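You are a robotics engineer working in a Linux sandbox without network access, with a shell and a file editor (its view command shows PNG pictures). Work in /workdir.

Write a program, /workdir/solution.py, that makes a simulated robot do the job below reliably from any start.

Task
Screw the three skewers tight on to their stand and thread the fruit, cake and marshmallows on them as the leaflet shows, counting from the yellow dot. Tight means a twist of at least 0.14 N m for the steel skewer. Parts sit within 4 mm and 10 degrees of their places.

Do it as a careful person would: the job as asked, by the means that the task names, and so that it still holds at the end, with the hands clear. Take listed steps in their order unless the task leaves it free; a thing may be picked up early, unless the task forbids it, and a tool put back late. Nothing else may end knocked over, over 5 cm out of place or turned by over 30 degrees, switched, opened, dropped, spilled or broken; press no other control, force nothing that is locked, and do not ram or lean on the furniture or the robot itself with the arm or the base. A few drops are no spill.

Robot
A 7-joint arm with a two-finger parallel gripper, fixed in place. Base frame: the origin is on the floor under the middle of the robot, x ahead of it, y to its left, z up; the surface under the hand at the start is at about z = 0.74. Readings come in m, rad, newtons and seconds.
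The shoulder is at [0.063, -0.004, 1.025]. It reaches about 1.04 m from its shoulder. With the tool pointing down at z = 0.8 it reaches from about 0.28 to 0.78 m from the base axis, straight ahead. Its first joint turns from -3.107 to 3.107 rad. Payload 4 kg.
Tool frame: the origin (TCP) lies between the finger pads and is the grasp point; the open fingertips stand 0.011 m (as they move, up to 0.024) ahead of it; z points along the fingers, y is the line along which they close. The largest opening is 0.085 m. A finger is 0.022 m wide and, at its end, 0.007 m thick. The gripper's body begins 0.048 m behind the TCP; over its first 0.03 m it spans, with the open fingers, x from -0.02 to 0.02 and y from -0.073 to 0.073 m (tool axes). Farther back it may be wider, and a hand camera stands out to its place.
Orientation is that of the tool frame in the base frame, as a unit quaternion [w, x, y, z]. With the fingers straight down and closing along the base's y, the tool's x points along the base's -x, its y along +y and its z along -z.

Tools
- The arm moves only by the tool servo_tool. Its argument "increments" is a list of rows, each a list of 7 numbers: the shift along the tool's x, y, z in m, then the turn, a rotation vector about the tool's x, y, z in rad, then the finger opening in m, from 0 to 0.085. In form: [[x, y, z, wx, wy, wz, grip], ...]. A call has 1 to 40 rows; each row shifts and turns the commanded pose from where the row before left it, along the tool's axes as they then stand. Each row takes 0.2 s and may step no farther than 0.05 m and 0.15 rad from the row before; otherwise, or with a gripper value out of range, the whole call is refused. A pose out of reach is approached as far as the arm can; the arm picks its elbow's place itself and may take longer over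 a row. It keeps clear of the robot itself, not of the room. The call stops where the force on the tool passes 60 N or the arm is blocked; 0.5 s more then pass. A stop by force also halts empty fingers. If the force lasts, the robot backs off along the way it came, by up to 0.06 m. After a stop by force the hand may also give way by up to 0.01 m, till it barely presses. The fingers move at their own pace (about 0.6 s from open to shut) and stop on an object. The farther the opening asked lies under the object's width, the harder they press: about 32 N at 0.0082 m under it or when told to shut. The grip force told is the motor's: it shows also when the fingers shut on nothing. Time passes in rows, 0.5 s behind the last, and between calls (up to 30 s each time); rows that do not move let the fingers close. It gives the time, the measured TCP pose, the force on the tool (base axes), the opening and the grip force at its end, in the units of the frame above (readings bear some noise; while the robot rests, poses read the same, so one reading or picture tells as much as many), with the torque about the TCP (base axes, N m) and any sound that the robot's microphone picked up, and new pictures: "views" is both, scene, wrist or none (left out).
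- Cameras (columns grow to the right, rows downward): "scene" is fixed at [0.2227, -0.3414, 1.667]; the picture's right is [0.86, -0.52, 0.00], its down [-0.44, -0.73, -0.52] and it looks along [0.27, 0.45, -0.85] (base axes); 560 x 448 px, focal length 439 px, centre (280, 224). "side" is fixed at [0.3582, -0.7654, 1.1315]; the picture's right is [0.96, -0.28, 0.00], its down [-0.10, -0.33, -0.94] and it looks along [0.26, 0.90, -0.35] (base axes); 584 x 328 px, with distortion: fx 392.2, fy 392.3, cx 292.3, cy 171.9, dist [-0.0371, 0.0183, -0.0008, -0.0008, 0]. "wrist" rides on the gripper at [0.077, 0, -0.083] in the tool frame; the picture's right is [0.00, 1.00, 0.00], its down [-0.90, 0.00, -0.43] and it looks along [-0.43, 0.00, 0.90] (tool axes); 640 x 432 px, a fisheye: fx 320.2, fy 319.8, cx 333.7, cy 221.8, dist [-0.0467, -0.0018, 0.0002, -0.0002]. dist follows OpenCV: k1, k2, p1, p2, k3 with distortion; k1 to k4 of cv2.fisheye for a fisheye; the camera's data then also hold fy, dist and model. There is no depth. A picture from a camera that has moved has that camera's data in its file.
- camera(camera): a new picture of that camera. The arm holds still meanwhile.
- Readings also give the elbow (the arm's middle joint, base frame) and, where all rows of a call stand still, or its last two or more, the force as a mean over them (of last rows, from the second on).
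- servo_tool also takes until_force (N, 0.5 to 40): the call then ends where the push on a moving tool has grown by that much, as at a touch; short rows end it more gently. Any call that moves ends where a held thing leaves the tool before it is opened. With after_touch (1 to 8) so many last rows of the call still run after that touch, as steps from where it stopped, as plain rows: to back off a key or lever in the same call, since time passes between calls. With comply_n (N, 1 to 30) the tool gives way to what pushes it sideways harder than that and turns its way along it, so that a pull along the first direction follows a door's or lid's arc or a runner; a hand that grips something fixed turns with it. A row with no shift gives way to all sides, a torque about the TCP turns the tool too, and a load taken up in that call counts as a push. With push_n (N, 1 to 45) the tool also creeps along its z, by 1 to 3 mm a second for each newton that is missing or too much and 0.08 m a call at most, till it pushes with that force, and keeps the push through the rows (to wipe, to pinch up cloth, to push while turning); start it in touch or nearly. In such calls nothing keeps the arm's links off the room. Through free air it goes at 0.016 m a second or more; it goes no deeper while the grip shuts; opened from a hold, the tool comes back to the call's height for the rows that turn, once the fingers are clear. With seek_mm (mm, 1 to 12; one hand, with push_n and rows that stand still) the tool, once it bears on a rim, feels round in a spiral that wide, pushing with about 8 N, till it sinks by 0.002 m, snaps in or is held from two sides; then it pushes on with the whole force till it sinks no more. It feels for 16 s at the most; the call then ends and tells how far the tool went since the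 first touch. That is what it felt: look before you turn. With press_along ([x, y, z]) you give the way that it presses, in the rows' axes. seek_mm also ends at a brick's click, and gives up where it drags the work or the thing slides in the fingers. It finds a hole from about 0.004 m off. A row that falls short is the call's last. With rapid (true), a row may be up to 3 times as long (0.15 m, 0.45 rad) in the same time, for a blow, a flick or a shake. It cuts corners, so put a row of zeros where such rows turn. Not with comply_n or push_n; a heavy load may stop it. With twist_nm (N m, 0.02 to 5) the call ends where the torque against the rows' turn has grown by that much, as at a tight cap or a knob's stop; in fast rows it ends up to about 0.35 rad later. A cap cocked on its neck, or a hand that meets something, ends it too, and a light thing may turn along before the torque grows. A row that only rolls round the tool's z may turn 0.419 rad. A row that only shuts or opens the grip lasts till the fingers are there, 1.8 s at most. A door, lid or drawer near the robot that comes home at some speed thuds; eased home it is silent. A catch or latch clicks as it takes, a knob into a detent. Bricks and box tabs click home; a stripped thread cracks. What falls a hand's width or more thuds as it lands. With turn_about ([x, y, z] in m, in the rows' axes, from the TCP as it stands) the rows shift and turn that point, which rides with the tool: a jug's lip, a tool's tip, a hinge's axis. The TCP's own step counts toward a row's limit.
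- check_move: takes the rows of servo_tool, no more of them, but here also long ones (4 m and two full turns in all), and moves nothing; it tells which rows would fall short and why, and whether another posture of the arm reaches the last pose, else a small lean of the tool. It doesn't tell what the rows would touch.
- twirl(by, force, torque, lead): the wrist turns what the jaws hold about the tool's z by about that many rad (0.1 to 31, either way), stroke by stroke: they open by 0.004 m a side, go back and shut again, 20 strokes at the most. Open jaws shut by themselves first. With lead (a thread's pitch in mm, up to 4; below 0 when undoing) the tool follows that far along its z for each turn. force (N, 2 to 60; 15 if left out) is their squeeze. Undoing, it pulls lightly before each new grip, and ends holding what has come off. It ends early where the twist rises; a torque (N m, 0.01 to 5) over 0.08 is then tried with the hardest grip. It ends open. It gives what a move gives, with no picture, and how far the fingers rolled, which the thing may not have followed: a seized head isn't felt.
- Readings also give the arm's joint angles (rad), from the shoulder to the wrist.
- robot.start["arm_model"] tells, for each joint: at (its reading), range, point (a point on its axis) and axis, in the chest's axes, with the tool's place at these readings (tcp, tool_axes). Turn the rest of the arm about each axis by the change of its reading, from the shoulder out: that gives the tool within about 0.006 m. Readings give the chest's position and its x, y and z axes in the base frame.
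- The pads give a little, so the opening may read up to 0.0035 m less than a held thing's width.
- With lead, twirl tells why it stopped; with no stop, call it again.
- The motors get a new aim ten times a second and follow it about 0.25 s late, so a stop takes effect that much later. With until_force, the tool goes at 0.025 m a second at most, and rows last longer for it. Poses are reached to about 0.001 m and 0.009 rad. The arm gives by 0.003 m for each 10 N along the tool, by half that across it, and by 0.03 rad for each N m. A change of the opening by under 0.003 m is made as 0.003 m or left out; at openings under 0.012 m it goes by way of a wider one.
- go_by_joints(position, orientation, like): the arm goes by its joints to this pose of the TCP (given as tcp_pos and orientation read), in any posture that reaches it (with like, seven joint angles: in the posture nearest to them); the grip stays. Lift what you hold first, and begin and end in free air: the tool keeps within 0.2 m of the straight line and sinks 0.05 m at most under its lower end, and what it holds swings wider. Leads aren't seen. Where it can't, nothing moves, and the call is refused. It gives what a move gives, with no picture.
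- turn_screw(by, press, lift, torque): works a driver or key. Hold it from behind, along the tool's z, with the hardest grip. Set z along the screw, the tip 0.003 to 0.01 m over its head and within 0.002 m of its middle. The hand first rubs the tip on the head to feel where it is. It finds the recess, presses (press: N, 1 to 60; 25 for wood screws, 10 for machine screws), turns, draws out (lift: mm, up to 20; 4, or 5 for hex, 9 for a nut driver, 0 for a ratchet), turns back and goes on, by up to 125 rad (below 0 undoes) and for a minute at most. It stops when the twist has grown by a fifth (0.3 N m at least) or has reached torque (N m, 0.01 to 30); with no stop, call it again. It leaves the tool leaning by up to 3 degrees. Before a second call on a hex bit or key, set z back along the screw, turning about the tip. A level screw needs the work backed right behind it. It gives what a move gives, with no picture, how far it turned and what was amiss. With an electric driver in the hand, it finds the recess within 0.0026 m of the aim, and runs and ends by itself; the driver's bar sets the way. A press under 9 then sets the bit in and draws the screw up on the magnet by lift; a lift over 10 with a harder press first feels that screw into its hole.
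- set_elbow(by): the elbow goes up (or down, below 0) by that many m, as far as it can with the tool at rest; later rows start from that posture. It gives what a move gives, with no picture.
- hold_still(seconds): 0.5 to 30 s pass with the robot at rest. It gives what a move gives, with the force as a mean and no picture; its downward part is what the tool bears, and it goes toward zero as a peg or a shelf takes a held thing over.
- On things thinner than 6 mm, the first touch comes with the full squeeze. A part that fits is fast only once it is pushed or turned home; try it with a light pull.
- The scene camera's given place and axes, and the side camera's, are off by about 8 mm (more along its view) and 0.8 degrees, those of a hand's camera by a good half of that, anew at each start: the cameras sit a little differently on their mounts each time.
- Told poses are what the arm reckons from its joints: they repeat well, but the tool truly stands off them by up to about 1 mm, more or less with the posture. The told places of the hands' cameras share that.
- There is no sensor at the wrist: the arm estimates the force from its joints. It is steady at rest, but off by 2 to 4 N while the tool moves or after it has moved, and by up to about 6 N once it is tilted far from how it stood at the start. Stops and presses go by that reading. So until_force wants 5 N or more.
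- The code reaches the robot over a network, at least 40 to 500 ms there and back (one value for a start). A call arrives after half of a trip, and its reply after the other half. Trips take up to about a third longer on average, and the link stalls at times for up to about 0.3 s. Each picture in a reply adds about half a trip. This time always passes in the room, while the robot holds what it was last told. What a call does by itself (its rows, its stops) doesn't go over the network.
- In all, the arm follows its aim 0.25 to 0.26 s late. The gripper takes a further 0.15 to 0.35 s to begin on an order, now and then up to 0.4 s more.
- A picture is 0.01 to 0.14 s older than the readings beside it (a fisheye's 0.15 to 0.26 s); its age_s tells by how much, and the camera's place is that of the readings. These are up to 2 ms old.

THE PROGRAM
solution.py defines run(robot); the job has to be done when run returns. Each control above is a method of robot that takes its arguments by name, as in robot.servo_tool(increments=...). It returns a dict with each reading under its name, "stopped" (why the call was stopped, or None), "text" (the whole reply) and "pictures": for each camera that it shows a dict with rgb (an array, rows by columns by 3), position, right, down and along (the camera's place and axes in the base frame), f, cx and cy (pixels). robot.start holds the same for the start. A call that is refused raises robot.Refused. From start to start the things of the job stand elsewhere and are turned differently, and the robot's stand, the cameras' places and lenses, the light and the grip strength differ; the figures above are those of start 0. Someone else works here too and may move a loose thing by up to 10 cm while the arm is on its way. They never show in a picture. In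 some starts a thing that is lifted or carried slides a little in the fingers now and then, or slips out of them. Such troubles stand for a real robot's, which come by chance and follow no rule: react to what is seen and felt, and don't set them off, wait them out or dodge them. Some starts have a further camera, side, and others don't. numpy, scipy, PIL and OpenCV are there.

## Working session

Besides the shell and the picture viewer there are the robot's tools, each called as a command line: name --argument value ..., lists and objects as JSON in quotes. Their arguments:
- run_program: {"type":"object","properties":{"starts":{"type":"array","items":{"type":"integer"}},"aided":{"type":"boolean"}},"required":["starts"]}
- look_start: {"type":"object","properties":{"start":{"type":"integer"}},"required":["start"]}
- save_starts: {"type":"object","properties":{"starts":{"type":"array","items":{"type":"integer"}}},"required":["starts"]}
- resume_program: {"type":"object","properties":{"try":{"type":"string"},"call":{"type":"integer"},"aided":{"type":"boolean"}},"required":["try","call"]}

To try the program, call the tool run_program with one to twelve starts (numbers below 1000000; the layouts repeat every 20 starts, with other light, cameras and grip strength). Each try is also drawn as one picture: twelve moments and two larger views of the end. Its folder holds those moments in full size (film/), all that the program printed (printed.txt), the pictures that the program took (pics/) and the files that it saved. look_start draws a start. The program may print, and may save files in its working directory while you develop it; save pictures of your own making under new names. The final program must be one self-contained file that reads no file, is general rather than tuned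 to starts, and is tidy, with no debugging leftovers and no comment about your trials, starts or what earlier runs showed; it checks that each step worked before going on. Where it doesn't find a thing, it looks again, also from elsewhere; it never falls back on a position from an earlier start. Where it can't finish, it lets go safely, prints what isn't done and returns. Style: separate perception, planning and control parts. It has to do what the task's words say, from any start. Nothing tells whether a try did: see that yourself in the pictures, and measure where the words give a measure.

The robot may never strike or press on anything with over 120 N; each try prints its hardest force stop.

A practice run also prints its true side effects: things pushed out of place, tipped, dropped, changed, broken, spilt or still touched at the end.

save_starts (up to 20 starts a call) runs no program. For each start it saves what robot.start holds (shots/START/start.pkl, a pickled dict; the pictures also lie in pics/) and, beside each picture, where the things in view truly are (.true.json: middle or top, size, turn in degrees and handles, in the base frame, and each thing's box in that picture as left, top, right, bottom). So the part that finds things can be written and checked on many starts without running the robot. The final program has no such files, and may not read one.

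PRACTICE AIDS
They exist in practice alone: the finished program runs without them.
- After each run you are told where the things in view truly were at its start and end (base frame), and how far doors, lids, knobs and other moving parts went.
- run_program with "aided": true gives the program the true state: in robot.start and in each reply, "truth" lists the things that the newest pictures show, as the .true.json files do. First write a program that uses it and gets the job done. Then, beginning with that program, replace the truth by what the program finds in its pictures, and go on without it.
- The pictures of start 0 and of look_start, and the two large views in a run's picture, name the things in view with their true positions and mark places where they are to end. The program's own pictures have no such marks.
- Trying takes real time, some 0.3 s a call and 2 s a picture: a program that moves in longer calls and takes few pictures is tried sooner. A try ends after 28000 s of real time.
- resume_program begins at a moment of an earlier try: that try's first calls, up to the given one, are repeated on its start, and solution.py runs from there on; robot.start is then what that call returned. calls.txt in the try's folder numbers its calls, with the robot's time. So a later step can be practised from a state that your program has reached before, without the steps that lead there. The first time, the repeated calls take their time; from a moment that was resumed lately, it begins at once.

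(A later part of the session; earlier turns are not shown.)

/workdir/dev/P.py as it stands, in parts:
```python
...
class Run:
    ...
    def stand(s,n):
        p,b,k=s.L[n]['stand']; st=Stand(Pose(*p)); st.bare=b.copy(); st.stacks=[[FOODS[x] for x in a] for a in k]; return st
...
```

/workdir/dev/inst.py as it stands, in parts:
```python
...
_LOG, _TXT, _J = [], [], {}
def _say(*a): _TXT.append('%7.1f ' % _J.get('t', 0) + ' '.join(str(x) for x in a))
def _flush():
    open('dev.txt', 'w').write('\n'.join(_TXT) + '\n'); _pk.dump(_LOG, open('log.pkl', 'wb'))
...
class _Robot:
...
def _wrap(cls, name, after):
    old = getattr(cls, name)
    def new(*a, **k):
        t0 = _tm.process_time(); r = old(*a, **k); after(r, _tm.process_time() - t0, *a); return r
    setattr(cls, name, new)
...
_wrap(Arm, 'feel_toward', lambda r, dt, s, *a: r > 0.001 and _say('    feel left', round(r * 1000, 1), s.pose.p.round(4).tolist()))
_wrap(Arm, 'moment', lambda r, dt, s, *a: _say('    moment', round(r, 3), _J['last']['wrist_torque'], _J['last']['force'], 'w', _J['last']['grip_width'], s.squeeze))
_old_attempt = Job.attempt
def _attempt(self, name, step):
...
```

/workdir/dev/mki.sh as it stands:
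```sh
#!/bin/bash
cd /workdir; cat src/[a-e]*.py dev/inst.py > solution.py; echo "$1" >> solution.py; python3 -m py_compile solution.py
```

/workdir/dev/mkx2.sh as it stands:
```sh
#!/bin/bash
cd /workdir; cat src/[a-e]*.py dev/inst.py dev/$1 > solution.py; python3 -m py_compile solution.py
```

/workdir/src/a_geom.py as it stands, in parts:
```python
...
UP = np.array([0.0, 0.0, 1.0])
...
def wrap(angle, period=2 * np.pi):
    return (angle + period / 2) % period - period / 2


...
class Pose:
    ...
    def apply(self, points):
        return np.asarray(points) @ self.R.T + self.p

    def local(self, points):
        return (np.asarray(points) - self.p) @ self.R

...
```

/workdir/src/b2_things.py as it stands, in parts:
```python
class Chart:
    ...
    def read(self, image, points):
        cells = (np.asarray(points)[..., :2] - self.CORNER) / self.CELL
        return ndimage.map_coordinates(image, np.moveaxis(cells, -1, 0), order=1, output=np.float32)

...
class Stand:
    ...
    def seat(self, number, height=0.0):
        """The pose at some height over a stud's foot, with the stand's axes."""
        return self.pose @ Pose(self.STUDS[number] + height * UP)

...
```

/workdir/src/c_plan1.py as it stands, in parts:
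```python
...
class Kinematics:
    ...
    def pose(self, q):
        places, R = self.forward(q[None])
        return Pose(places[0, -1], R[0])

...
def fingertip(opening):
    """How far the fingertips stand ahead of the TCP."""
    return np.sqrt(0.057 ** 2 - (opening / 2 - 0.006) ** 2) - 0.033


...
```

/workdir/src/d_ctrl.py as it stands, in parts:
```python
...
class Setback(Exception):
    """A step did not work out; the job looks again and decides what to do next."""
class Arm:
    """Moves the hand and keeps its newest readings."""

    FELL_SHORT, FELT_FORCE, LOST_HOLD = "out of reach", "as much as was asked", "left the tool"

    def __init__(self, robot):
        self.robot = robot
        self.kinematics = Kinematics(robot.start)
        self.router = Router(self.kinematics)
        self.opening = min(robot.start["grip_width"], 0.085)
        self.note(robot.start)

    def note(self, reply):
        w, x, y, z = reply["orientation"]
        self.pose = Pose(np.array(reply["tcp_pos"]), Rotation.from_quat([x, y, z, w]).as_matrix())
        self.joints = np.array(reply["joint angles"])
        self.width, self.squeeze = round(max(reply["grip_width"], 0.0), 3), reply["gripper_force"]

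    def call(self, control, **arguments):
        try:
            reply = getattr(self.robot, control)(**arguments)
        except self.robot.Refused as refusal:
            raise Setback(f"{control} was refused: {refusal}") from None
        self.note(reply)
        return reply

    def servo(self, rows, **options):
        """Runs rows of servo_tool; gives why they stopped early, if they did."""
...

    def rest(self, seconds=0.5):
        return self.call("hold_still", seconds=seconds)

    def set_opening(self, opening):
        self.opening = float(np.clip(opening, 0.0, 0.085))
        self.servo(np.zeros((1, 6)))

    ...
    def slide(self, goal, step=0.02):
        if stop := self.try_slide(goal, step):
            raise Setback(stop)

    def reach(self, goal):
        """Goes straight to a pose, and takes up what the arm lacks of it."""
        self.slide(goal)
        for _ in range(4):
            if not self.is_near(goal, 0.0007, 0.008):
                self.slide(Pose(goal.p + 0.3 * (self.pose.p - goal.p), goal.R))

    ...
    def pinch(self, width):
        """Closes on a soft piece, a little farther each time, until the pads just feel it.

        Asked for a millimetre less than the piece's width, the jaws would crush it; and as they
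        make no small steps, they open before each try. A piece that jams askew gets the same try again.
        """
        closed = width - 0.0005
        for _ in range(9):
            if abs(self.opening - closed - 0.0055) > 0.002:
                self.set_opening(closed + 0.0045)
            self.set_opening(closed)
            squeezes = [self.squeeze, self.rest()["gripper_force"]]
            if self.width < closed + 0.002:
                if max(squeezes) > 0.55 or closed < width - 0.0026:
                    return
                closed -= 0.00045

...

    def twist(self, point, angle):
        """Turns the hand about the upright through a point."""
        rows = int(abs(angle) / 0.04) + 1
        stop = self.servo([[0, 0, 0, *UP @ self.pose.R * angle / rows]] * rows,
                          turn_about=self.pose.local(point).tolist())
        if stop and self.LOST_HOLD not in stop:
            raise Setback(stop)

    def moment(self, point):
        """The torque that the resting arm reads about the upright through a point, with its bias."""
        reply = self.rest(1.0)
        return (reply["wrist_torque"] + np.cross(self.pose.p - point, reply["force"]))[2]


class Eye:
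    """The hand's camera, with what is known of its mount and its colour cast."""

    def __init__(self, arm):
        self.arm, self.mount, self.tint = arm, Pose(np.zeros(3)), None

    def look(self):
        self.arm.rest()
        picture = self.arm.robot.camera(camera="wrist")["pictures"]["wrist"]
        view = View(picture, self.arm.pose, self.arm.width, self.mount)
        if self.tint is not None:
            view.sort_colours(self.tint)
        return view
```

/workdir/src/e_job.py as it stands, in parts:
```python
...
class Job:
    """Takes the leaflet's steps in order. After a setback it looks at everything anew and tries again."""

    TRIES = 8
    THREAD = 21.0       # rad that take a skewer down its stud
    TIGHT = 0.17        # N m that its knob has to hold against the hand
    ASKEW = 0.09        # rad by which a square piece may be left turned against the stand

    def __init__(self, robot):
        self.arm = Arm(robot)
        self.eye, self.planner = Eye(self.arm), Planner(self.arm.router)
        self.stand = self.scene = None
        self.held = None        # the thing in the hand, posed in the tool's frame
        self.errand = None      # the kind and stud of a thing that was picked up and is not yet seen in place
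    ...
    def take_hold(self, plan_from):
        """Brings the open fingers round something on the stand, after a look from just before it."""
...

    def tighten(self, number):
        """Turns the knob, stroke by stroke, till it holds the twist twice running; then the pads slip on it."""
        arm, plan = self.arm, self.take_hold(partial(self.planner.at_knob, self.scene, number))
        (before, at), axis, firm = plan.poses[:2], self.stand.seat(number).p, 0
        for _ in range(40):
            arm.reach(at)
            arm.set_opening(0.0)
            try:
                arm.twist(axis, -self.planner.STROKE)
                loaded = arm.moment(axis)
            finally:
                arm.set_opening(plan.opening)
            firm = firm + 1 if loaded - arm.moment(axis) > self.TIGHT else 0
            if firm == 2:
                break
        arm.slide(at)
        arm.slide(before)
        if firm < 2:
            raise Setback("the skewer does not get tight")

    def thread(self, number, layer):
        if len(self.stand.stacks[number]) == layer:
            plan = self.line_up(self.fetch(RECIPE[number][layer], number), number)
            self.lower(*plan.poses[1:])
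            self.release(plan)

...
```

run_program --starts '[5,12,29]' --aided true

```text
start 5: the program ran to its end; ended at 489 s after 228 calls; force stops 0; side effects: none; picture: runs/022_start5/film.png
truly, at the start (base frame, m): cake cube middle [0.637, 0.404, 0.765], turned 83.0 degrees; cored strawberry middle [0.671, 0.244, 0.754], turned 178.0 degrees; marshmallow middle [0.757, 0.248, 0.753], turned 124.0 degrees; pineapple chunk middle [0.531, -0.334, 0.75], turned -70.0 degrees; melon round middle [0.466, 0.114, 0.751], turned 83.0 degrees; pineapple chunk middle [0.458, -0.229, 0.75], turned -150.0 degrees; cake cube middle [0.731, 0.348, 0.753], turned 177.0 degrees; melon round middle [0.743, 0.133, 0.751], turned 124.0 degrees; marshmallow middle [0.467, 0.309, 0.753], turned -110.0 degrees; cored strawberry middle [0.746, 0.502, 0.754], turned 0.0 degrees; melon round middle [0.528, -0.244, 0.763], turned 82.0 degrees; marshmallow middle [0.694, 0.531, 0.753], turned 35.0 degrees; cake cube middle [0.471, 0.485, 0.753], turned -107.0 degrees; cored strawberry middle [0.469, 0.366, 0.754], turned 140.0 degrees; pineapple chunk middle [0.584, -0.173, 0.762], turned 8.0 degrees; steel skewer middle [0.755, -0.181, 0.749], turned 53.0 degrees
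truly, at the end (base frame, m): cake cube middle [0.637, 0.404, 0.765], turned 83.0 degrees; cored strawberry middle [0.671, 0.244, 0.754], turned 178.0 degrees; marshmallow middle [0.757, 0.248, 0.753], turned 124.0 degrees; pineapple chunk middle [0.531, -0.334, 0.75], turned -70.0 degrees; melon round middle [0.466, 0.114, 0.751], turned 83.0 degrees; pineapple chunk middle [0.458, -0.229, 0.75], turned -150.0 degrees; cake cube middle [0.731, 0.348, 0.753], turned 177.0 degrees; melon round middle [0.743, 0.133, 0.751], turned 124.0 degrees; marshmallow middle [0.467, 0.309, 0.753], turned -110.0 degrees; cored strawberry middle [0.746, 0.502, 0.754], turned 0.0 degrees; melon round middle [0.528, -0.244, 0.763], turned 82.0 degrees; marshmallow middle [0.694, 0.531, 0.753], turned 35.0 degrees; cake cube middle [0.471, 0.485, 0.753], turned -107.0 degrees; cored strawberry middle [0.469, 0.366, 0.754], turned 140.0 degrees; pineapple chunk middle [0.584, -0.173, 0.762], turned 8.0 degrees; steel skewer middle [0.757, -0.182, 0.749], turned -17.0 degrees

start 12: the program ran to its end; ended at 533 s after 229 calls; force stops 0; side effects: none; picture: runs/022_start12/film.png
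truly, at the start (base frame, m): cake cube middle [0.74, 0.187, 0.753], turned -129.0 degrees; cored strawberry middle [0.533, 0.333, 0.766], turned -158.0 degrees; marshmallow middle [0.685, 0.206, 0.753], turned -174.0 degrees; pineapple chunk middle [0.693, 0.113, 0.75], turned -81.0 degrees; melon round middle [0.664, -0.272, 0.751], turned -115.0 degrees; pineapple chunk middle [0.697, -0.079, 0.75], turned -101.0 degrees; cake cube middle [0.502, 0.459, 0.753], turned 6.0 degrees; melon round middle [0.746, 0.072, 0.751], turned -55.0 degrees; marshmallow middle [0.622, 0.318, 0.765], turned 52.0 degrees; cored strawberry middle [0.759, 0.308, 0.754], turned -5.0 degrees; melon round middle [0.485, -0.136, 0.751], turned -30.0 degrees; marshmallow middle [0.603, 0.431, 0.765], turned -157.0 degrees; cake cube middle [0.568, 0.515, 0.753], turned 74.0 degrees; cored strawberry middle [0.48, 0.079, 0.754], turned 116.0 degrees; pineapple chunk middle [0.784, -0.16, 0.75], turned 1.0 degrees; steel skewer middle [0.711, -0.165, 0.749], turned -120.0 degrees
truly, at the end (base frame, m): cake cube middle [0.74, 0.187, 0.753], turned -129.0 degrees; cored strawberry middle [0.533, 0.333, 0.766], turned -158.0 degrees; marshmallow middle [0.685, 0.206, 0.753], turned -174.0 degrees; pineapple chunk middle [0.693, 0.113, 0.75], turned -81.0 degrees; melon round middle [0.664, -0.272, 0.751], turned -115.0 degrees; pineapple chunk middle [0.697, -0.079, 0.75], turned -101.0 degrees; cake cube middle [0.502, 0.459, 0.753], turned 6.0 degrees; melon round middle [0.746, 0.072, 0.751], turned -55.0 degrees; marshmallow middle [0.622, 0.318, 0.765], turned 52.0 degrees; cored strawberry middle [0.759, 0.308, 0.754], turned -5.0 degrees; melon round middle [0.485, -0.136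, 0.751], turned -30.0 degrees; marshmallow middle [0.676, 0.368, 0.765], turned -155.0 degrees; cake cube middle [0.568, 0.515, 0.753], turned 74.0 degrees; cored strawberry middle [0.48, 0.079, 0.754], turned 116.0 degrees; pineapple chunk middle [0.784, -0.16, 0.75], turned 1.0 degrees; steel skewer middle [0.711, -0.165, 0.749], turned -120.0 degrees

start 29: the program ran to its end; ended at 425 s after 214 calls; force stops 0; side effects: none; picture: runs/022_start29/film.png
truly, at the start (base frame, m): cake cube middle [0.716, 0.105, 0.753], turned 154.0 degrees; cored strawberry middle [0.667, 0.329, 0.766], turned 122.0 degrees; marshmallow middle [0.63, 0.406, 0.753], turned 85.0 degrees; pineapple chunk middle [0.449, -0.033, 0.75], turned -134.0 degrees; melon round middle [0.751, -0.206, 0.751], turned 34.0 degrees; pineapple chunk middle [0.654, -0.27, 0.762], turned 122.0 degrees; cake cube middle [0.697, 0.045, 0.753], turned -112.0 degrees; melon round middle [0.465, -0.251, 0.751], turned -2.0 degrees; marshmallow middle [0.484, 0.123, 0.753], turned -152.0 degrees; cored strawberry middle [0.559, 0.229, 0.766], turned -127.0 degrees; melon round middle [0.574, -0.403, 0.751], turned 161.0 degrees; marshmallow middle [0.75, 0.325, 0.753], turned 35.0 degrees; cake cube middle [0.513, 0.41, 0.753], turned 89.0 degrees; cored strawberry middle [0.682, -0.018, 0.754], turned 92.0 degrees; pineapple chunk middle [0.588, -0.248, 0.762], turned 52.0 degrees; steel skewer middle [0.757, -0.025, 0.749], turned -88.0 degrees
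truly, at the end (base frame, m): cake cube middle [0.716, 0.105, 0.753], turned 154.0 degrees; cored strawberry middle [0.667, 0.329, 0.766], turned 122.0 degrees; marshmallow middle [0.63, 0.406, 0.753], turned 85.0 degrees; pineapple chunk middle [0.449, -0.033, 0.75], turned -134.0 degrees; melon round middle [0.751, -0.206, 0.751], turned 34.0 degrees; pineapple chunk middle [0.654, -0.27, 0.762], turned 122.0 degrees; cake cube middle [0.697, 0.045, 0.753], turned -112.0 degrees; melon round middle [0.465, -0.251, 0.751], turned -2.0 degrees; marshmallow middle [0.484, 0.123, 0.753], turned -152.0 degrees; cored strawberry middle [0.559, 0.229, 0.766], turned -127.0 degrees; melon round middle [0.574, -0.403, 0.751], turned 161.0 degrees; marshmallow middle [0.75, 0.325, 0.753], turned 35.0 degrees; cake cube middle [0.513, 0.41, 0.753], turned 89.0 degrees; cored strawberry middle [0.682, -0.018, 0.754], turned 92.0 degrees; pineapple chunk middle [0.588, -0.248, 0.762], turned 52.0 degrees; steel skewer middle [0.757, -0.025, 0.749], turned -88.0 degrees
```

```bash
cd /workdir; for s in 5 12 29; do echo == $s; grep -c "feel_for_stud" runs/022_start$s/dev.txt; grep "STROKE\|PRINT\|twirl\|Trace\|sound\|crack" runs/022_start$s/dev.txt | cut -c1-200; grep "stand d" runs/022_start$s/dev.txt | tail -3; done; grep moment runs/022_start5/dev.txt | sed -n '37,48p'
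```

```text
== 5
4
  245.1   call 102 twirl screw_down [0.5849, 0.1798, 0.8922] [-0.2, -0.7, -0.7] fingers rolled: 15.882 | strokes: 6
  258.3   call 103 twirl screw_down [0.5849, 0.1797, 0.8918] [0.7, 0.0, -0.8] fingers rolled: 0.995 | strokes: 1
  302.7 STROKE 0 [0.49, 0.29, 0.2, 0.2, 0.06, 0.06] diff 0.137 23.9
  323.4 STROKE 1 [0.41, 0.46, 0.15, 0.15, 0.11, 0.11] diff 0.036 23.9
  344.1 STROKE 2 [0.25, 0.24, 0.2, 0.19, 0.21, 0.21] diff -0.012 24.2
  367.9 STROKE 3 [0.22, 0.18, 0.25, 0.28, 0.05, 0.07] diff 0.202 24.1
  389.1 STROKE 4 [0.34, 0.33, 0.42, 0.42, 0.39, 0.4] diff 0.030 23.6
  413.2 STROKE 5 [0.2, 0.26, 0.11, 0.07, 0.2, 0.2] diff -0.090 23.8
  437.5 STROKE 6 [0.49, 0.49, 0.36, 0.35, 0.01, 0.01] diff 0.348 24.0
  461.9 STROKE 7 [0.41, 0.4, 0.34, 0.33, 0.16, 0.16] diff 0.181 23.4
  483.2 STROKE 8 [0.2, 0.32, 0.37, 0.36, 0.26, 0.26] diff 0.105 23.8
  173.2     stand d [0.1, -0.1] 0.0 0.65
  275.9     stand d [0.4, -0.1] -0.0 0.57
  488.3     stand d [-0.0, -0.3] -0.1 0.58
== 12
8
  278.7   call 111 twirl screw_down [0.5856, 0.1799, 0.8894] [0.5, -1.5, -0.2] fingers rolled: 15.882 | strokes: 6
  292.0   call 112 twirl screw_down [0.5851, 0.1798, 0.889] [0.7, 1.1, 1.2] fingers rolled: 0.995 | strokes: 1
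  337.3 STROKE 0 [0.41, 0.34, 0.06, 0.06, -0.12, -0.13] diff 0.188 25.5
  358.9 STROKE 1 [0.28, 0.11, 0.23, 0.25, 0.27, 0.27] diff -0.035 26.1
  383.0 STROKE 2 [0.23, 0.11, 0.32, 0.31, 0.09, 0.1] diff 0.229 27.3
  405.8 STROKE 3 [0.27, 0.21, 0.27, 0.24, 0.43, 0.44] diff -0.152 26.7
  429.8 STROKE 4 [0.34, 0.28, 0.58, 0.46, 0.16, 0.17] diff 0.420 26.9
  451.8 STROKE 5 [0.25, 0.15, 0.23, 0.21, 0.1, 0.09] diff 0.135 26.5
  476.8 STROKE 6 [0.15, 0.06, 0.32, 0.38, 0.16, 0.16] diff 0.157 27.0
  503.2 STROKE 7 [0.32, 0.5, 0.36, 0.4, 0.04, 0.04] diff 0.325 26.5
  526.9 STROKE 8 [0.05, 0.16, 0.2, 0.17, -0.03, -0.04] diff 0.226 26.5
  209.8     stand d [0.1, -0.2] 0.1 0.74
  309.6     stand d [-0.7, 1.1] -0.2 0.57
  532.2     stand d [-0.2, 0.3] 0.0 0.59
== 29
4
  219.5   call 94 twirl screw_down [0.5843, 0.0799, 0.8922] [0.9, 0.6, 1.0] fingers rolled: 16.057 | strokes: 6
  260.6 STROKE 0 [-0.27, -0.16, -0.16, -0.17, -0.13, -0.12] diff -0.027 39.0
  278.5 STROKE 1 [0.04, -0.01, -0.0, 0.0, 0.01, 0.01] diff -0.006 38.6
  297.1 STROKE 2 [-0.13, -0.07, 0.18, 0.16, -0.04, -0.05] diff 0.213 38.7
  316.0 STROKE 3 [-0.33, -0.15, -0.12, -0.13, -0.09, -0.12] diff -0.029 38.6
  338.4 STROKE 4 [-0.16, -0.09, -0.01, -0.03, -0.21, -0.19] diff 0.203 38.7
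  358.1 STROKE 5 [-0.12, -0.07, 0.13, 0.11, -0.02, 0.0] diff 0.145 38.9
  380.0 STROKE 6 [-0.02, -0.16, 0.18, 0.17, 0.08, 0.11] diff 0.099 37.4
  401.4 STROKE 7 [0.0, -0.01, 0.3, 0.27, -0.15, -0.14] diff 0.458 39.0
  420.4 STROKE 8 [-0.16, -0.27, -0.06, -0.05, -0.1, -0.1] diff 0.042 36.7
  151.6     stand d [-0.2, -0.1] -0.0 0.74
  237.5     stand d [0.3, -0.6] -0.0 0.53
  425.0     stand d [0.2, 0.0] -0.0 0.53
  421.2     moment 0.494 [-0.1, 0.41, 0.49] [0.5, -0.4, 1.8] w 0.0452 0.1
  424.9     moment 0.494 [-0.05, 0.42, 0.49] [1.0, -0.5, 1.8] w 0.0299 24.0
  430.7     moment 0.36 [0.01, 0.17, 0.38] [0.7, 1.4, 4.1] w 0.0299 24.0
  432.5     moment 0.349 [0.01, 0.17, 0.37] [0.8, 1.4, 4.1] w 0.0299 23.7
  435.7     moment 0.012 [-0.18, 0.29, 0.03] [1.3, 0.7, 1.0] w 0.0455 0.0
  437.5     moment 0.012 [-0.18, 0.28, 0.03] [1.4, 0.6, 0.9] w 0.0455 0.1
  445.4     moment 0.413 [-0.25, 0.23, 0.42] [0.7, 0.4, 0.7] w 0.0455 0.0
  449.1     moment 0.403 [-0.25, 0.27, 0.39] [2.1, -1.5, 0.9] w 0.0299 23.5
  455.1     moment 0.337 [-0.16, 0.3, 0.34] [2.2, -2.0, 2.1] w 0.0299 23.4
  456.9     moment 0.327 [-0.15, 0.31, 0.33] [2.2, -2.0, 2.2] w 0.0299 23.9
  460.1     moment 0.156 [0.1, 0.34, 0.16] [1.8, -1.5, 1.2] w 0.0455 0.1
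  461.9     moment 0.157 [0.11, 0.32, 0.16] [1.8, -1.6, 1.2] w 0.0455 0.1
```

```bash
cd /workdir; sed -n '108,128p' runs/022_start5/calls.txt | cut -c1-150; cat > solution.py <<'E'
import numpy as np
from scipy.spatial.transform import Rotation as Ro
def run(robot):
    out=[]
    def st(r):
        w,x,y,z=r['orientation']; return np.array(r['tcp_pos']),Ro.from_quat([x,y,z,w]).as_matrix()
    p0,R0=st(robot.start); up=R0[2]; tip=np.sqrt(0.057**2-(0.015-0.006)**2)-0.033; pt=[-0.011,0,float(tip)]
    out.append(str(robot.start['orientation'])+str(robot.start['tcp_pos'])+str(robot.start['joint angles']))
    def yaw(r): return np.degrees(Ro.from_matrix(st(r)[1]@R0.T).as_rotvec()[2])
    def go(a,g,rows=1): return robot.servo_tool(increments=[[0,0,0,*map(float,up*np.radians(a)/rows),g]]*rows,views='none',turn_about=pt)
    for k in range(7):
        r=go(0,0.0); r=go(0,0.0); line=['%.1f/%.1f/%.2f'%(yaw(r),r['grip_width']*1000,r['wrist_torque'][2])]
        for j in range(8):
            r=go(-4.5,0.0,2); line.append('%.1f/%.1f/%.2f'%(yaw(r)+4.5*(j+1),r['grip_width']*1000,r['wrist_torque'][2]))
        y1=yaw(r); r=go(0,0.045); line.append('open %.2f/%.2f'%(yaw(r)-y1,r['wrist_torque'][2]))
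        r=go(-yaw(r),0.045,8); out.append(' '.join(line))
    open('dev.txt','w').write('\n'.join(out)+'\n')
E
```

```text
108 270.4 s go_by_joints
109 274.6 s go_by_joints
110 275.9 s hold_still
111 276.2 s camera
112 277.4 s servo_tool
113 278.8 s servo_tool
114 282.4 s servo_tool
115 283.4 s servo_tool
116 284.4 s servo_tool
117 286.2 s hold_still
118 288.3 s servo_tool
119 290.1 s hold_still
120 294.1 s servo_tool
121 295.9 s hold_still
122 297.7 s hold_still
123 299.1 s servo_tool
124 300.9 s hold_still
125 302.7 s hold_still
126 304.9 s servo_tool
127 305.9 s servo_tool
128 307.7 s hold_still
```

resume_program --try "022_start5" --call 116 --aided true

```text
start 5: the program ran to its end; ended at 399 s after 84 calls; force stops 0; side effects: none; picture: runs/023_start5/film.png
truly, at the start (base frame, m): cake cube middle [0.637, 0.404, 0.765], turned 83.0 degrees; cored strawberry middle [0.671, 0.244, 0.754], turned 178.0 degrees; marshmallow middle [0.757, 0.248, 0.753], turned 124.0 degrees; pineapple chunk middle [0.531, -0.334, 0.75], turned -70.0 degrees; melon round middle [0.466, 0.114, 0.751], turned 83.0 degrees; pineapple chunk middle [0.458, -0.229, 0.75], turned -150.0 degrees; cake cube middle [0.731, 0.348, 0.753], turned 177.0 degrees; melon round middle [0.743, 0.133, 0.751], turned 124.0 degrees; marshmallow middle [0.467, 0.309, 0.753], turned -110.0 degrees; cored strawberry middle [0.746, 0.502, 0.754], turned 0.0 degrees; melon round middle [0.528, -0.244, 0.763], turned 82.0 degrees; marshmallow middle [0.694, 0.531, 0.753], turned 35.0 degrees; cake cube middle [0.471, 0.485, 0.753], turned -107.0 degrees; cored strawberry middle [0.469, 0.366, 0.754], turned 140.0 degrees; pineapple chunk middle [0.584, -0.173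, 0.762], turned 8.0 degrees; steel skewer middle [0.755, -0.181, 0.749], turned 53.0 degrees
truly, at the end (base frame, m): cake cube middle [0.637, 0.404, 0.765], turned 83.0 degrees; cored strawberry middle [0.671, 0.244, 0.754], turned 178.0 degrees; marshmallow middle [0.757, 0.248, 0.753], turned 124.0 degrees; pineapple chunk middle [0.531, -0.334, 0.75], turned -70.0 degrees; melon round middle [0.466, 0.114, 0.751], turned 83.0 degrees; pineapple chunk middle [0.458, -0.229, 0.75], turned -150.0 degrees; cake cube middle [0.731, 0.348, 0.753], turned 177.0 degrees; melon round middle [0.743, 0.133, 0.751], turned 124.0 degrees; marshmallow middle [0.467, 0.309, 0.753], turned -110.0 degrees; cored strawberry middle [0.746, 0.502, 0.754], turned 0.0 degrees; melon round middle [0.528, -0.244, 0.763], turned 82.0 degrees; marshmallow middle [0.694, 0.531, 0.753], turned 35.0 degrees; cake cube middle [0.471, 0.485, 0.753], turned -107.0 degrees; cored strawberry middle [0.469, 0.366, 0.754], turned 140.0 degrees; pineapple chunk middle [0.584, -0.173, 0.762], turned 8.0 degrees; steel skewer middle [0.757, -0.182, 0.749], turned -17.0 degrees
```

```bash
cd /workdir; cat runs/023_start5/dev.txt
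```

```text
[0.039, 0.884, -0.076, 0.459][0.571, 0.1817, 0.7821][0.752, 0.934, 0.063, 2.189, -0.873, -0.908, -0.023]
-0.4/28.9/0.39 0.1/28.9/0.53 -0.1/28.9/0.31 -0.0/28.9/0.40 -0.2/28.9/0.51 -0.4/28.9/0.24 -0.0/28.9/0.40 -0.1/28.9/0.25 -0.1/28.9/0.27 open 0.00/0.21
-0.2/29.6/0.30 -0.1/29.6/0.33 0.1/29.6/0.40 -0.0/29.6/0.43 0.3/29.6/0.38 0.1/29.6/0.29 0.1/29.6/0.19 -0.0/29.6/0.25 0.2/29.6/0.11 open 0.00/0.12
-0.2/29.9/0.27 0.1/29.9/0.30 -0.4/29.9/0.41 0.1/29.9/0.29 -0.1/29.9/0.30 -0.1/29.9/0.29 -0.0/29.9/0.23 0.1/29.9/0.21 -0.2/29.9/0.10 open 0.00/0.09
-0.1/29.9/0.50 0.2/29.9/0.32 0.3/29.9/0.38 0.1/29.9/0.46 -0.2/29.9/0.34 0.0/29.9/0.26 0.1/29.9/0.17 0.2/29.9/0.15 0.3/29.9/0.19 open 0.00/0.23
-0.1/29.6/0.47 -0.1/29.6/0.35 -0.1/29.6/0.30 -0.0/29.6/0.53 0.2/29.6/0.57 0.3/29.6/0.61 0.1/29.9/0.42 0.3/29.9/0.65 -0.0/29.6/0.26 open 0.00/0.12
-0.2/29.9/0.25 0.3/29.9/0.40 -0.1/29.6/0.30 -0.1/29.1/0.23 0.6/29.1/0.45 0.6/29.6/0.54 0.4/29.9/0.45 0.5/29.9/0.39 0.3/29.9/0.34 open -0.39/0.21
-0.2/29.9/0.56 0.1/29.9/0.50 -0.1/29.6/0.04 0.3/29.1/0.29 0.5/29.1/0.59 0.6/29.6/0.67 0.5/29.9/0.34 0.7/29.9/0.38 0.3/29.9/0.17 open -0.07/0.10
```

```bash
cd /workdir; cat > dev/ed.py <<'E'
def sub(f,a,b):
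    s=open(f).read(); assert s.count(a)==1,(f,a,s.count(a)); open(f,'w').write(s.replace(a,b))
def cut(f,a,b,new):
    s=open(f).read(); i=s.index(a); j=s.index(b,i) if b else len(s); open(f,'w').write(s[:i]+new+s[j:])
E
python3 - <<'E'
exec(open('dev/ed.py').read())
f='src/d_ctrl.py'
cut(f,'    def twist','class Eye','''    def twist(self, point, angle):
        """Turns the hand about the upright through a point; gives its heading after each short step."""
        steps, centre, headings = int(abs(angle) / 0.08) + 1, self.pose.local(point).tolist(), []
        rows = [[0, 0, 0, *UP @ self.pose.R * angle / steps / 2]] * 2
        for _ in range(steps):
            stop = self.servo(rows, turn_about=centre)
            if stop and self.LOST_HOLD not in stop:
                raise Setback(stop)
            headings.append(np.arctan2(self.pose.R[1, 1], self.pose.R[0, 1]))
        return np.array(headings)

    def wrench(self, point, stroke):
        """One clockwise stroke on what is between the jaws, and back with them open; gives the twist.

        The arm's torque reading is too rough for that. But the arm gives under a twist, and so
        lags behind the headings that it passes freely on the way back.
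        """
        opening = self.opening
        self.set_opening(0.0)
        try:
            there = self.twist(point, -stroke)
        finally:
            self.set_opening(opening)
        back = self.twist(point, stroke)
        due = stroke * np.arange(1, len(there) + 1) / len(there)
        lags = wrap(there + due - back[-1]) - wrap(back + due[::-1] - due[0] - back[-1]).mean()
        return np.convolve(lags, np.ones(4) / 4, "valid").max() / self.GIVE


''')
sub(f,'''"left the tool"
''','''"left the tool"
    GIVE = 0.03     # rad for each N m
''')
sub(f,'''    def rest(self, seconds=0.5):
        return self.call("hold_still", seconds=seconds)
''','''    def rest(self):
        self.call("hold_still", seconds=0.5)
''')
sub(f,'''            squeezes = [self.squeeze, self.rest()["gripper_force"]]
            if self.width < closed + 0.002:
                if max(squeezes) > 0.55 or closed < width - 0.0026:
''','''            squeeze = self.squeeze
            self.rest()
            if self.width < closed + 0.002:
                if max(squeeze, self.squeeze) > 0.55 or closed < width - 0.0026:
''')
f='src/e_job.py'
cut(f,'    def tighten','    def thread','''    def tighten(self, number):
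        """Turns the knob, stroke by stroke, till it has twice running taken more than the twist asked."""
        plan, firm = self.take_hold(partial(self.planner.at_knob, self.scene, number)), 0
        self.arm.reach(plan.poses[1])
        for _ in range(40):
            twist = self.arm.wrench(self.stand.seat(number).p, self.planner.STROKE)
            firm = firm + 1 if twist > self.TIGHT else 0
            if firm == 2:
                return self.arm.slide(plan.poses[0])
        raise Setback("the skewer does not get tight")

''')
sub(f,"TIGHT = 0.17        # N m that its knob has to hold against the hand","TIGHT = 0.17        # N m that its knob has to take, with a margin for the measure")
f='dev/inst.py'
cut(f,"_wrap(Arm, 'moment'","_old_attempt","""def _yaws(): return [t['yaw'] for t in _J['last'].get('truth') or [] if t['name'][:5] == 'steel' and t['tilt'] < 5]
_wrap(Arm, 'wrench', lambda r, dt, s, *a: _say('    wrench', round(r, 3)))
""")
E
cat > dev/x4.py <<'E'
def run(robot):
    _J['job'] = j = Job.__new__(Job); A = j.arm = Arm.__new__(Arm); A.robot = _Robot(robot); A.opening = 0.045; A.note(robot.start)
    try:
        pt = A.pose.apply(np.array([-0.011, 0, fingertip(0.03)]))
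        for k in range(10): A.wrench(pt, 0.6)
    except Exception: _say(_tb.format_exc())
    finally: _flush()
E
dev/mkx2.sh x4.py; sed -n '98,112p' runs/022_start29/calls.txt | tr '\n' ';'
```

```text
98 224.7 s go_by_joints;99 230.1 s go_by_joints;100 235.2 s go_by_joints;101 236.4 s go_by_joints;102 237.5 s hold_still;103 237.6 s camera;104 238.6 s servo_tool;105 239.8 s servo_tool;106 243.2 s servo_tool;107 244.1 s servo_tool;108 245.7 s hold_still;109 247.4 s servo_tool;110 249.0 s hold_still;111 252.9 s servo_tool;112 254.5 s hold_still;
```

resume_program --try "022_start5" --call 116 --aided true

```text
start 5: the program ran to its end; ended at 510 s after 180 calls; force stops 0; side effects: none; picture: runs/024_start5/film.png
truly, at the start (base frame, m): cake cube middle [0.637, 0.404, 0.765], turned 83.0 degrees; cored strawberry middle [0.671, 0.244, 0.754], turned 178.0 degrees; marshmallow middle [0.757, 0.248, 0.753], turned 124.0 degrees; pineapple chunk middle [0.531, -0.334, 0.75], turned -70.0 degrees; melon round middle [0.466, 0.114, 0.751], turned 83.0 degrees; pineapple chunk middle [0.458, -0.229, 0.75], turned -150.0 degrees; cake cube middle [0.731, 0.348, 0.753], turned 177.0 degrees; melon round middle [0.743, 0.133, 0.751], turned 124.0 degrees; marshmallow middle [0.467, 0.309, 0.753], turned -110.0 degrees; cored strawberry middle [0.746, 0.502, 0.754], turned 0.0 degrees; melon round middle [0.528, -0.244, 0.763], turned 82.0 degrees; marshmallow middle [0.694, 0.531, 0.753], turned 35.0 degrees; cake cube middle [0.471, 0.485, 0.753], turned -107.0 degrees; cored strawberry middle [0.469, 0.366, 0.754], turned 140.0 degrees; pineapple chunk middle [0.584, -0.173, 0.762], turned 8.0 degrees; steel skewer middle [0.755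, -0.181, 0.749], turned 53.0 degrees
truly, at the end (base frame, m): cake cube middle [0.637, 0.404, 0.765], turned 83.0 degrees; cored strawberry middle [0.671, 0.244, 0.754], turned 178.0 degrees; marshmallow middle [0.757, 0.248, 0.753], turned 124.0 degrees; pineapple chunk middle [0.531, -0.334, 0.75], turned -70.0 degrees; melon round middle [0.466, 0.114, 0.751], turned 83.0 degrees; pineapple chunk middle [0.458, -0.229, 0.75], turned -150.0 degrees; cake cube middle [0.731, 0.348, 0.753], turned 177.0 degrees; melon round middle [0.743, 0.133, 0.751], turned 124.0 degrees; marshmallow middle [0.467, 0.309, 0.753], turned -110.0 degrees; cored strawberry middle [0.746, 0.502, 0.754], turned 0.0 degrees; melon round middle [0.528, -0.244, 0.763], turned 82.0 degrees; marshmallow middle [0.694, 0.531, 0.753], turned 35.0 degrees; cake cube middle [0.471, 0.485, 0.753], turned -107.0 degrees; cored strawberry middle [0.469, 0.366, 0.754], turned 140.0 degrees; pineapple chunk middle [0.584, -0.173, 0.762], turned 8.0 degrees; steel skewer middle [0.757, -0.182, 0.749], turned -17.0 degrees
```

```bash
cd /workdir; cat runs/024_start5/dev.txt | tr '\n' ';'
```

```text
  307.0     wrench 0.143;  329.8     wrench 0.035;  351.7     wrench 0.037;  373.9     wrench 0.099;  396.4     wrench 0.291;  419.2     wrench 0.407;  441.7     wrench 0.421;  464.3     wrench 0.357;  487.0     wrench 0.294;  509.6     wrench 0.276;
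```

```bash
cd /workdir; sed -i 's/TIGHT = 0.17        #/TIGHT = 0.2         #/' src/e_job.py; dev/mki.sh ""
```

```text
(no output)
```

run_program --starts '[20,4,6,10]' --aided true

```text
start 20: the program ran to its end; ended at 1805 s after 1061 calls; force stops 0; side effects: none; picture: runs/025_start20/film.png
truly, at the start (base frame, m): cake cube middle [0.469, 0.501, 0.753], turned -101.0 degrees; cored strawberry middle [0.461, 0.331, 0.754], turned 178.0 degrees; marshmallow middle [0.762, 0.425, 0.753], turned -11.0 degrees; pineapple chunk middle [0.722, -0.044, 0.75], turned -49.0 degrees; melon round middle [0.617, -0.009, 0.755], turned 3.0 degrees; pineapple chunk middle [0.475, 0.015, 0.75], turned 82.0 degrees; cake cube middle [0.498, 0.257, 0.753], turned 128.0 degrees; melon round middle [0.468, 0.084, 0.751], turned -33.0 degrees; marshmallow middle [0.617, 0.308, 0.753], turned 176.0 degrees; cored strawberry middle [0.518, 0.564, 0.754], turned 80.0 degrees; melon round middle [0.491, -0.125, 0.751], turned 60.0 degrees; marshmallow middle [0.463, 0.397, 0.753], turned 141.0 degrees; cake cube middle [0.527, 0.428, 0.765], turned -4.0 degrees; cored strawberry middle [0.698, 0.253, 0.754], turned -166.0 degrees; pineapple chunk middle [0.549, 0.001, 0.755], turned 180.0 degrees; steel skewer middle [0.762, 0.071, 0.749], turned -8.0 degrees
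truly, at the end (base frame, m): cake cube middle [0.586, 0.071, 0.837], turned -92.0 degrees; cored strawberry middle [0.585, 0.07, 0.864], turned 149.0 degrees; marshmallow middle [0.586, 0.07, 0.811], turned -40.0 degrees; pineapple chunk middle [0.586, 0.071, 0.888], turned 2.0 degrees; melon round middle [0.586, 0.23, 0.887], turned -141.0 degrees; pineapple chunk middle [0.585, 0.23, 0.866], turned 91.0 degrees; cake cube middle [0.585, 0.15, 0.809], turned 90.0 degrees; melon round middle [0.586, 0.151, 0.833], turned 13.0 degrees; marshmallow middle [0.585, 0.15, 0.857], turned -80.0 degrees; cored strawberry middle [0.586, 0.23, 0.816], turned 28.0 degrees; melon round middle [0.585, 0.07, 0.787], turned 78.0 degrees; marshmallow middle [0.585, 0.229, 0.843], turned 51.0 degrees; cake cube middle [0.585, 0.23, 0.789], turned -88.0 degrees; cored strawberry middle [0.586, 0.151, 0.884], turned -144.0 degrees; pineapple chunk middle [0.585, 0.15, 0.786], turned -100.0 degrees; steel skewer middle [0.585, 0.15, 0.837], turned -179.0 degrees
630 set skewer 3 on its stud: go_by_joints was refused: it found no way there; nothing moved
1805 All three skewers are screwed on and threaded.

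start 4: the program ran to its end; ended at 2934 s after 1577 calls; force stops 0; side effects: none; picture: runs/025_start4/film.png
truly, at the start (base frame, m): cake cube middle [0.707, 0.293, 0.754], turned -164.0 degrees; cored strawberry middle [0.58, 0.371, 0.754], turned 75.0 degrees; marshmallow middle [0.733, 0.213, 0.753], turned -47.0 degrees; pineapple chunk middle [0.852, -0.156, 0.75], turned -129.0 degrees; melon round middle [0.588, -0.092, 0.763], turned 111.0 degrees; pineapple chunk middle [0.529, 0.11, 0.75], turned 44.0 degrees; cake cube middle [0.793, 0.485, 0.765], turned 165.0 degrees; melon round middle [0.727, -0.302, 0.751], turned -131.0 degrees; marshmallow middle [0.524, 0.27, 0.753], turned -45.0 degrees; cored strawberry middle [0.719, 0.58, 0.754], turned -53.0 degrees; melon round middle [0.78, 0.059, 0.751], turned -144.0 degrees; marshmallow middle [0.758, 0.165, 0.753], turned 87.0 degrees; cake cube middle [0.549, 0.527, 0.753], turned -128.0 degrees; cored strawberry middle [0.529, 0.452, 0.754], turned -34.0 degrees; pineapple chunk middle [0.601, -0.257, 0.75], turned 31.0 degrees; steel skewer middle [0.728, 0.077, 0.749], turned 87.0 degrees
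truly, at the end (base frame, m): cake cube middle [0.634, 0.07, 0.837], turned 90.0 degrees; cored strawberry middle [0.635, 0.15, 0.884], turned -83.0 degrees; marshmallow middle [0.634, 0.15, 0.857], turned -101.0 degrees; pineapple chunk middle [0.635, 0.071, 0.888], turned -88.0 degrees; melon round middle [0.634, 0.151, 0.833], turned 44.0 degrees; pineapple chunk middle [0.635, 0.151, 0.786], turned 101.0 degrees; cake cube middle [0.635, 0.15, 0.809], turned 83.0 degrees; melon round middle [0.634, 0.231, 0.887], turned -87.0 degrees; marshmallow middle [0.635, 0.07, 0.811], turned -123.0 degrees; cored strawberry middle [0.634, 0.071, 0.864], turned -75.0 degrees; melon round middle [0.634, 0.071, 0.787], turned -137.0 degrees; marshmallow middle [0.635, 0.23, 0.843], turned 149.0 degrees; cake cube middle [0.635, 0.231, 0.789], turned 179.0 degrees; cored strawberry middle [0.634, 0.231, 0.816], turned -60.0 degrees; pineapple chunk middle [0.634, 0.231, 0.866], turned 90.0 degrees; steel skewer middle [0.635, 0.23, 0.837], turned 175.0 degrees
108 set skewer 1 on its stud: the skewer is not in the hand
690 set skewer 3 on its stud: things are no longer where they were seen
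1243 thread the melon on skewer 3: the melon is not between the fingers
1313 thread the melon on skewer 3: the melon is not between the fingers
1382 thread the melon on skewer 3: the melon is not between the fingers
1450 thread the melon on skewer 3: the melon is not between the fingers
1822 thread the marshmallow on skewer 3: the skewer's tip missed the hole
1962 thread the melon on skewer 2: the melon is not between the fingers
2028 thread the melon on skewer 2: the melon is not between the fingers
2093 thread the melon on skewer 2: the melon is not between the fingers
2264 thread the cake on skewer 3: the stand is no longer where it was seen
2326 thread the cake on skewer 3: the stand is no longer where it was seen
2842 thread the pineapple on skewer 3: the pineapple is not between the fingers
2934 All three skewers are screwed on and threaded.

start 6: the program ran to its end; ended at 1811 s after 1017 calls; force stops 0; side effects: none; picture: runs/025_start6/film.png
truly, at the start (base frame, m): cake cube middle [0.47, 0.296, 0.753], turned -33.0 degrees; cored strawberry middle [0.707, 0.551, 0.754], turned 39.0 degrees; marshmallow middle [0.55, 0.33, 0.765], turned -167.0 degrees; pineapple chunk middle [0.619, -0.234, 0.75], turned 158.0 degrees; melon round middle [0.555, -0.035, 0.763], turned 175.0 degrees; pineapple chunk middle [0.472, -0.162, 0.75], turned 131.0 degrees; cake cube middle [0.533, 0.55, 0.753], turned 173.0 degrees; melon round middle [0.534, -0.251, 0.751], turned -60.0 degrees; marshmallow middle [0.476, 0.375, 0.753], turned 107.0 degrees; cored strawberry middle [0.506, 0.439, 0.757], turned 173.0 degrees; melon round middle [0.789, -0.227, 0.751], turned 70.0 degrees; marshmallow middle [0.531, 0.496, 0.765], turned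 -94.0 degrees; cake cube middle [0.777, 0.502, 0.753], turned -76.0 degrees; cored strawberry middle [0.606, 0.429, 0.766], turned -93.0 degrees; pineapple chunk middle [0.707, 0.006, 0.75], turned 139.0 degrees; steel skewer middle [0.699, 0.166, 0.749], turned -85.0 degrees
truly, at the end (base frame, m): cake cube middle [0.583, 0.07, 0.837], turned -1.0 degrees; cored strawberry middle [0.584, 0.071, 0.864], turned 8.0 degrees; marshmallow middle [0.584, 0.071, 0.811], turned -165.0 degrees; pineapple chunk middle [0.585, 0.071, 0.888], turned -92.0 degrees; melon round middle [0.585, 0.151, 0.833], turned 154.0 degrees; pineapple chunk middle [0.584, 0.151, 0.786], turned 89.0 degrees; cake cube middle [0.585, 0.15, 0.809], turned 90.0 degrees; melon round middle [0.584, 0.23, 0.887], turned -5.0 degrees; marshmallow middle [0.584, 0.151, 0.857], turned 136.0 degrees; cored strawberry middle [0.584, 0.151, 0.884], turned 178.0 degrees; melon round middle [0.584, 0.071, 0.787], turned 129.0 degrees; marshmallow middle [0.584, 0.231, 0.843], turned -137.0 degrees; cake cube middle [0.584, 0.231, 0.789], turned -90.0 degrees; cored strawberry middle [0.584, 0.23, 0.816], turned -120.0 degrees; pineapple chunk middle [0.585, 0.23, 0.866], turned -179.0 degrees; steel skewer middle [0.584, 0.23, 0.837], turned 167.0 degrees
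1811 All three skewers are screwed on and threaded.

start 10: the program ran to its end; ended at 2757 s after 1450 calls; force stops 0; side effects: none; picture: runs/025_start10/film.png
truly, at the start (base frame, m): cake cube middle [0.62, 0.132, 0.765], turned -119.0 degrees; cored strawberry middle [0.658, 0.231, 0.754], turned -111.0 degrees; marshmallow middle [0.68, -0.058, 0.753], turned -51.0 degrees; pineapple chunk middle [0.625, -0.359, 0.75], turned -94.0 degrees; melon round middle [0.717, -0.199, 0.751], turned -2.0 degrees; pineapple chunk middle [0.737, -0.291, 0.75], turned 71.0 degrees; cake cube middle [0.761, -0.122, 0.753], turned -6.0 degrees; melon round middle [0.64, -0.45, 0.763], turned 139.0 degrees; marshmallow middle [0.675, 0.171, 0.765], turned 160.0 degrees; cored strawberry middle [0.477, 0.119, 0.754], turned -37.0 degrees; melon round middle [0.774, -0.439, 0.751], turned -104.0 degrees; marshmallow middle [0.731, 0.106, 0.753], turned 51.0 degrees; cake cube middle [0.491, 0.058, 0.754], turned -114.0 degrees; cored strawberry middle [0.754, 0.024, 0.754], turned -82.0 degrees; pineapple chunk middle [0.481, -0.438, 0.75], turned -145.0 degrees; steel skewer middle [0.75, -0.629, 0.755], turned 143.0 degrees
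truly, at the end (base frame, m): cake cube middle [0.584, -0.12, 0.789], turned -176.0 degrees; cored strawberry middle [0.584, -0.121, 0.816], turned -159.0 degrees; marshmallow middle [0.585, -0.2, 0.857], turned -171.0 degrees; pineapple chunk middle [0.586, -0.28, 0.888], turned -2.0 degrees; melon round middle [0.584, -0.119, 0.887], turned 0.0 degrees; pineapple chunk middle [0.585, -0.121, 0.866], turned 90.0 degrees; cake cube middle [0.584, -0.201, 0.809], turned 3.0 degrees; melon round middle [0.584, -0.281, 0.787], turned 151.0 degrees; marshmallow middle [0.584, -0.28, 0.811], turned 147.0 degrees; cored strawberry middle [0.586, -0.2, 0.884], turned -68.0 degrees; melon round middle [0.585, -0.2, 0.833], turned -85.0 degrees; marshmallow middle [0.584, -0.12, 0.843], turned 37.0 degrees; cake cube middle [0.584, -0.281, 0.837], turned -91.0 degrees; cored strawberry middle [0.586, -0.28, 0.864], turned -91.0 degrees; pineapple chunk middle [0.585, -0.201, 0.786], turned -89.0 degrees; steel skewer middle [0.585, -0.28, 0.837], turned -177.0 degrees
885 set skewer 3 on its stud: the knob does not sink over the stud
1126 set skewer 3 on its stud: the knob does not sink over the stud
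1228 set skewer 3 on its stud: the fingers met something on their way to the skewer
2028 thread the marshmallow on skewer 3: the skewer's tip missed the hole
2757 All three skewers are screwed on and threaded.
```

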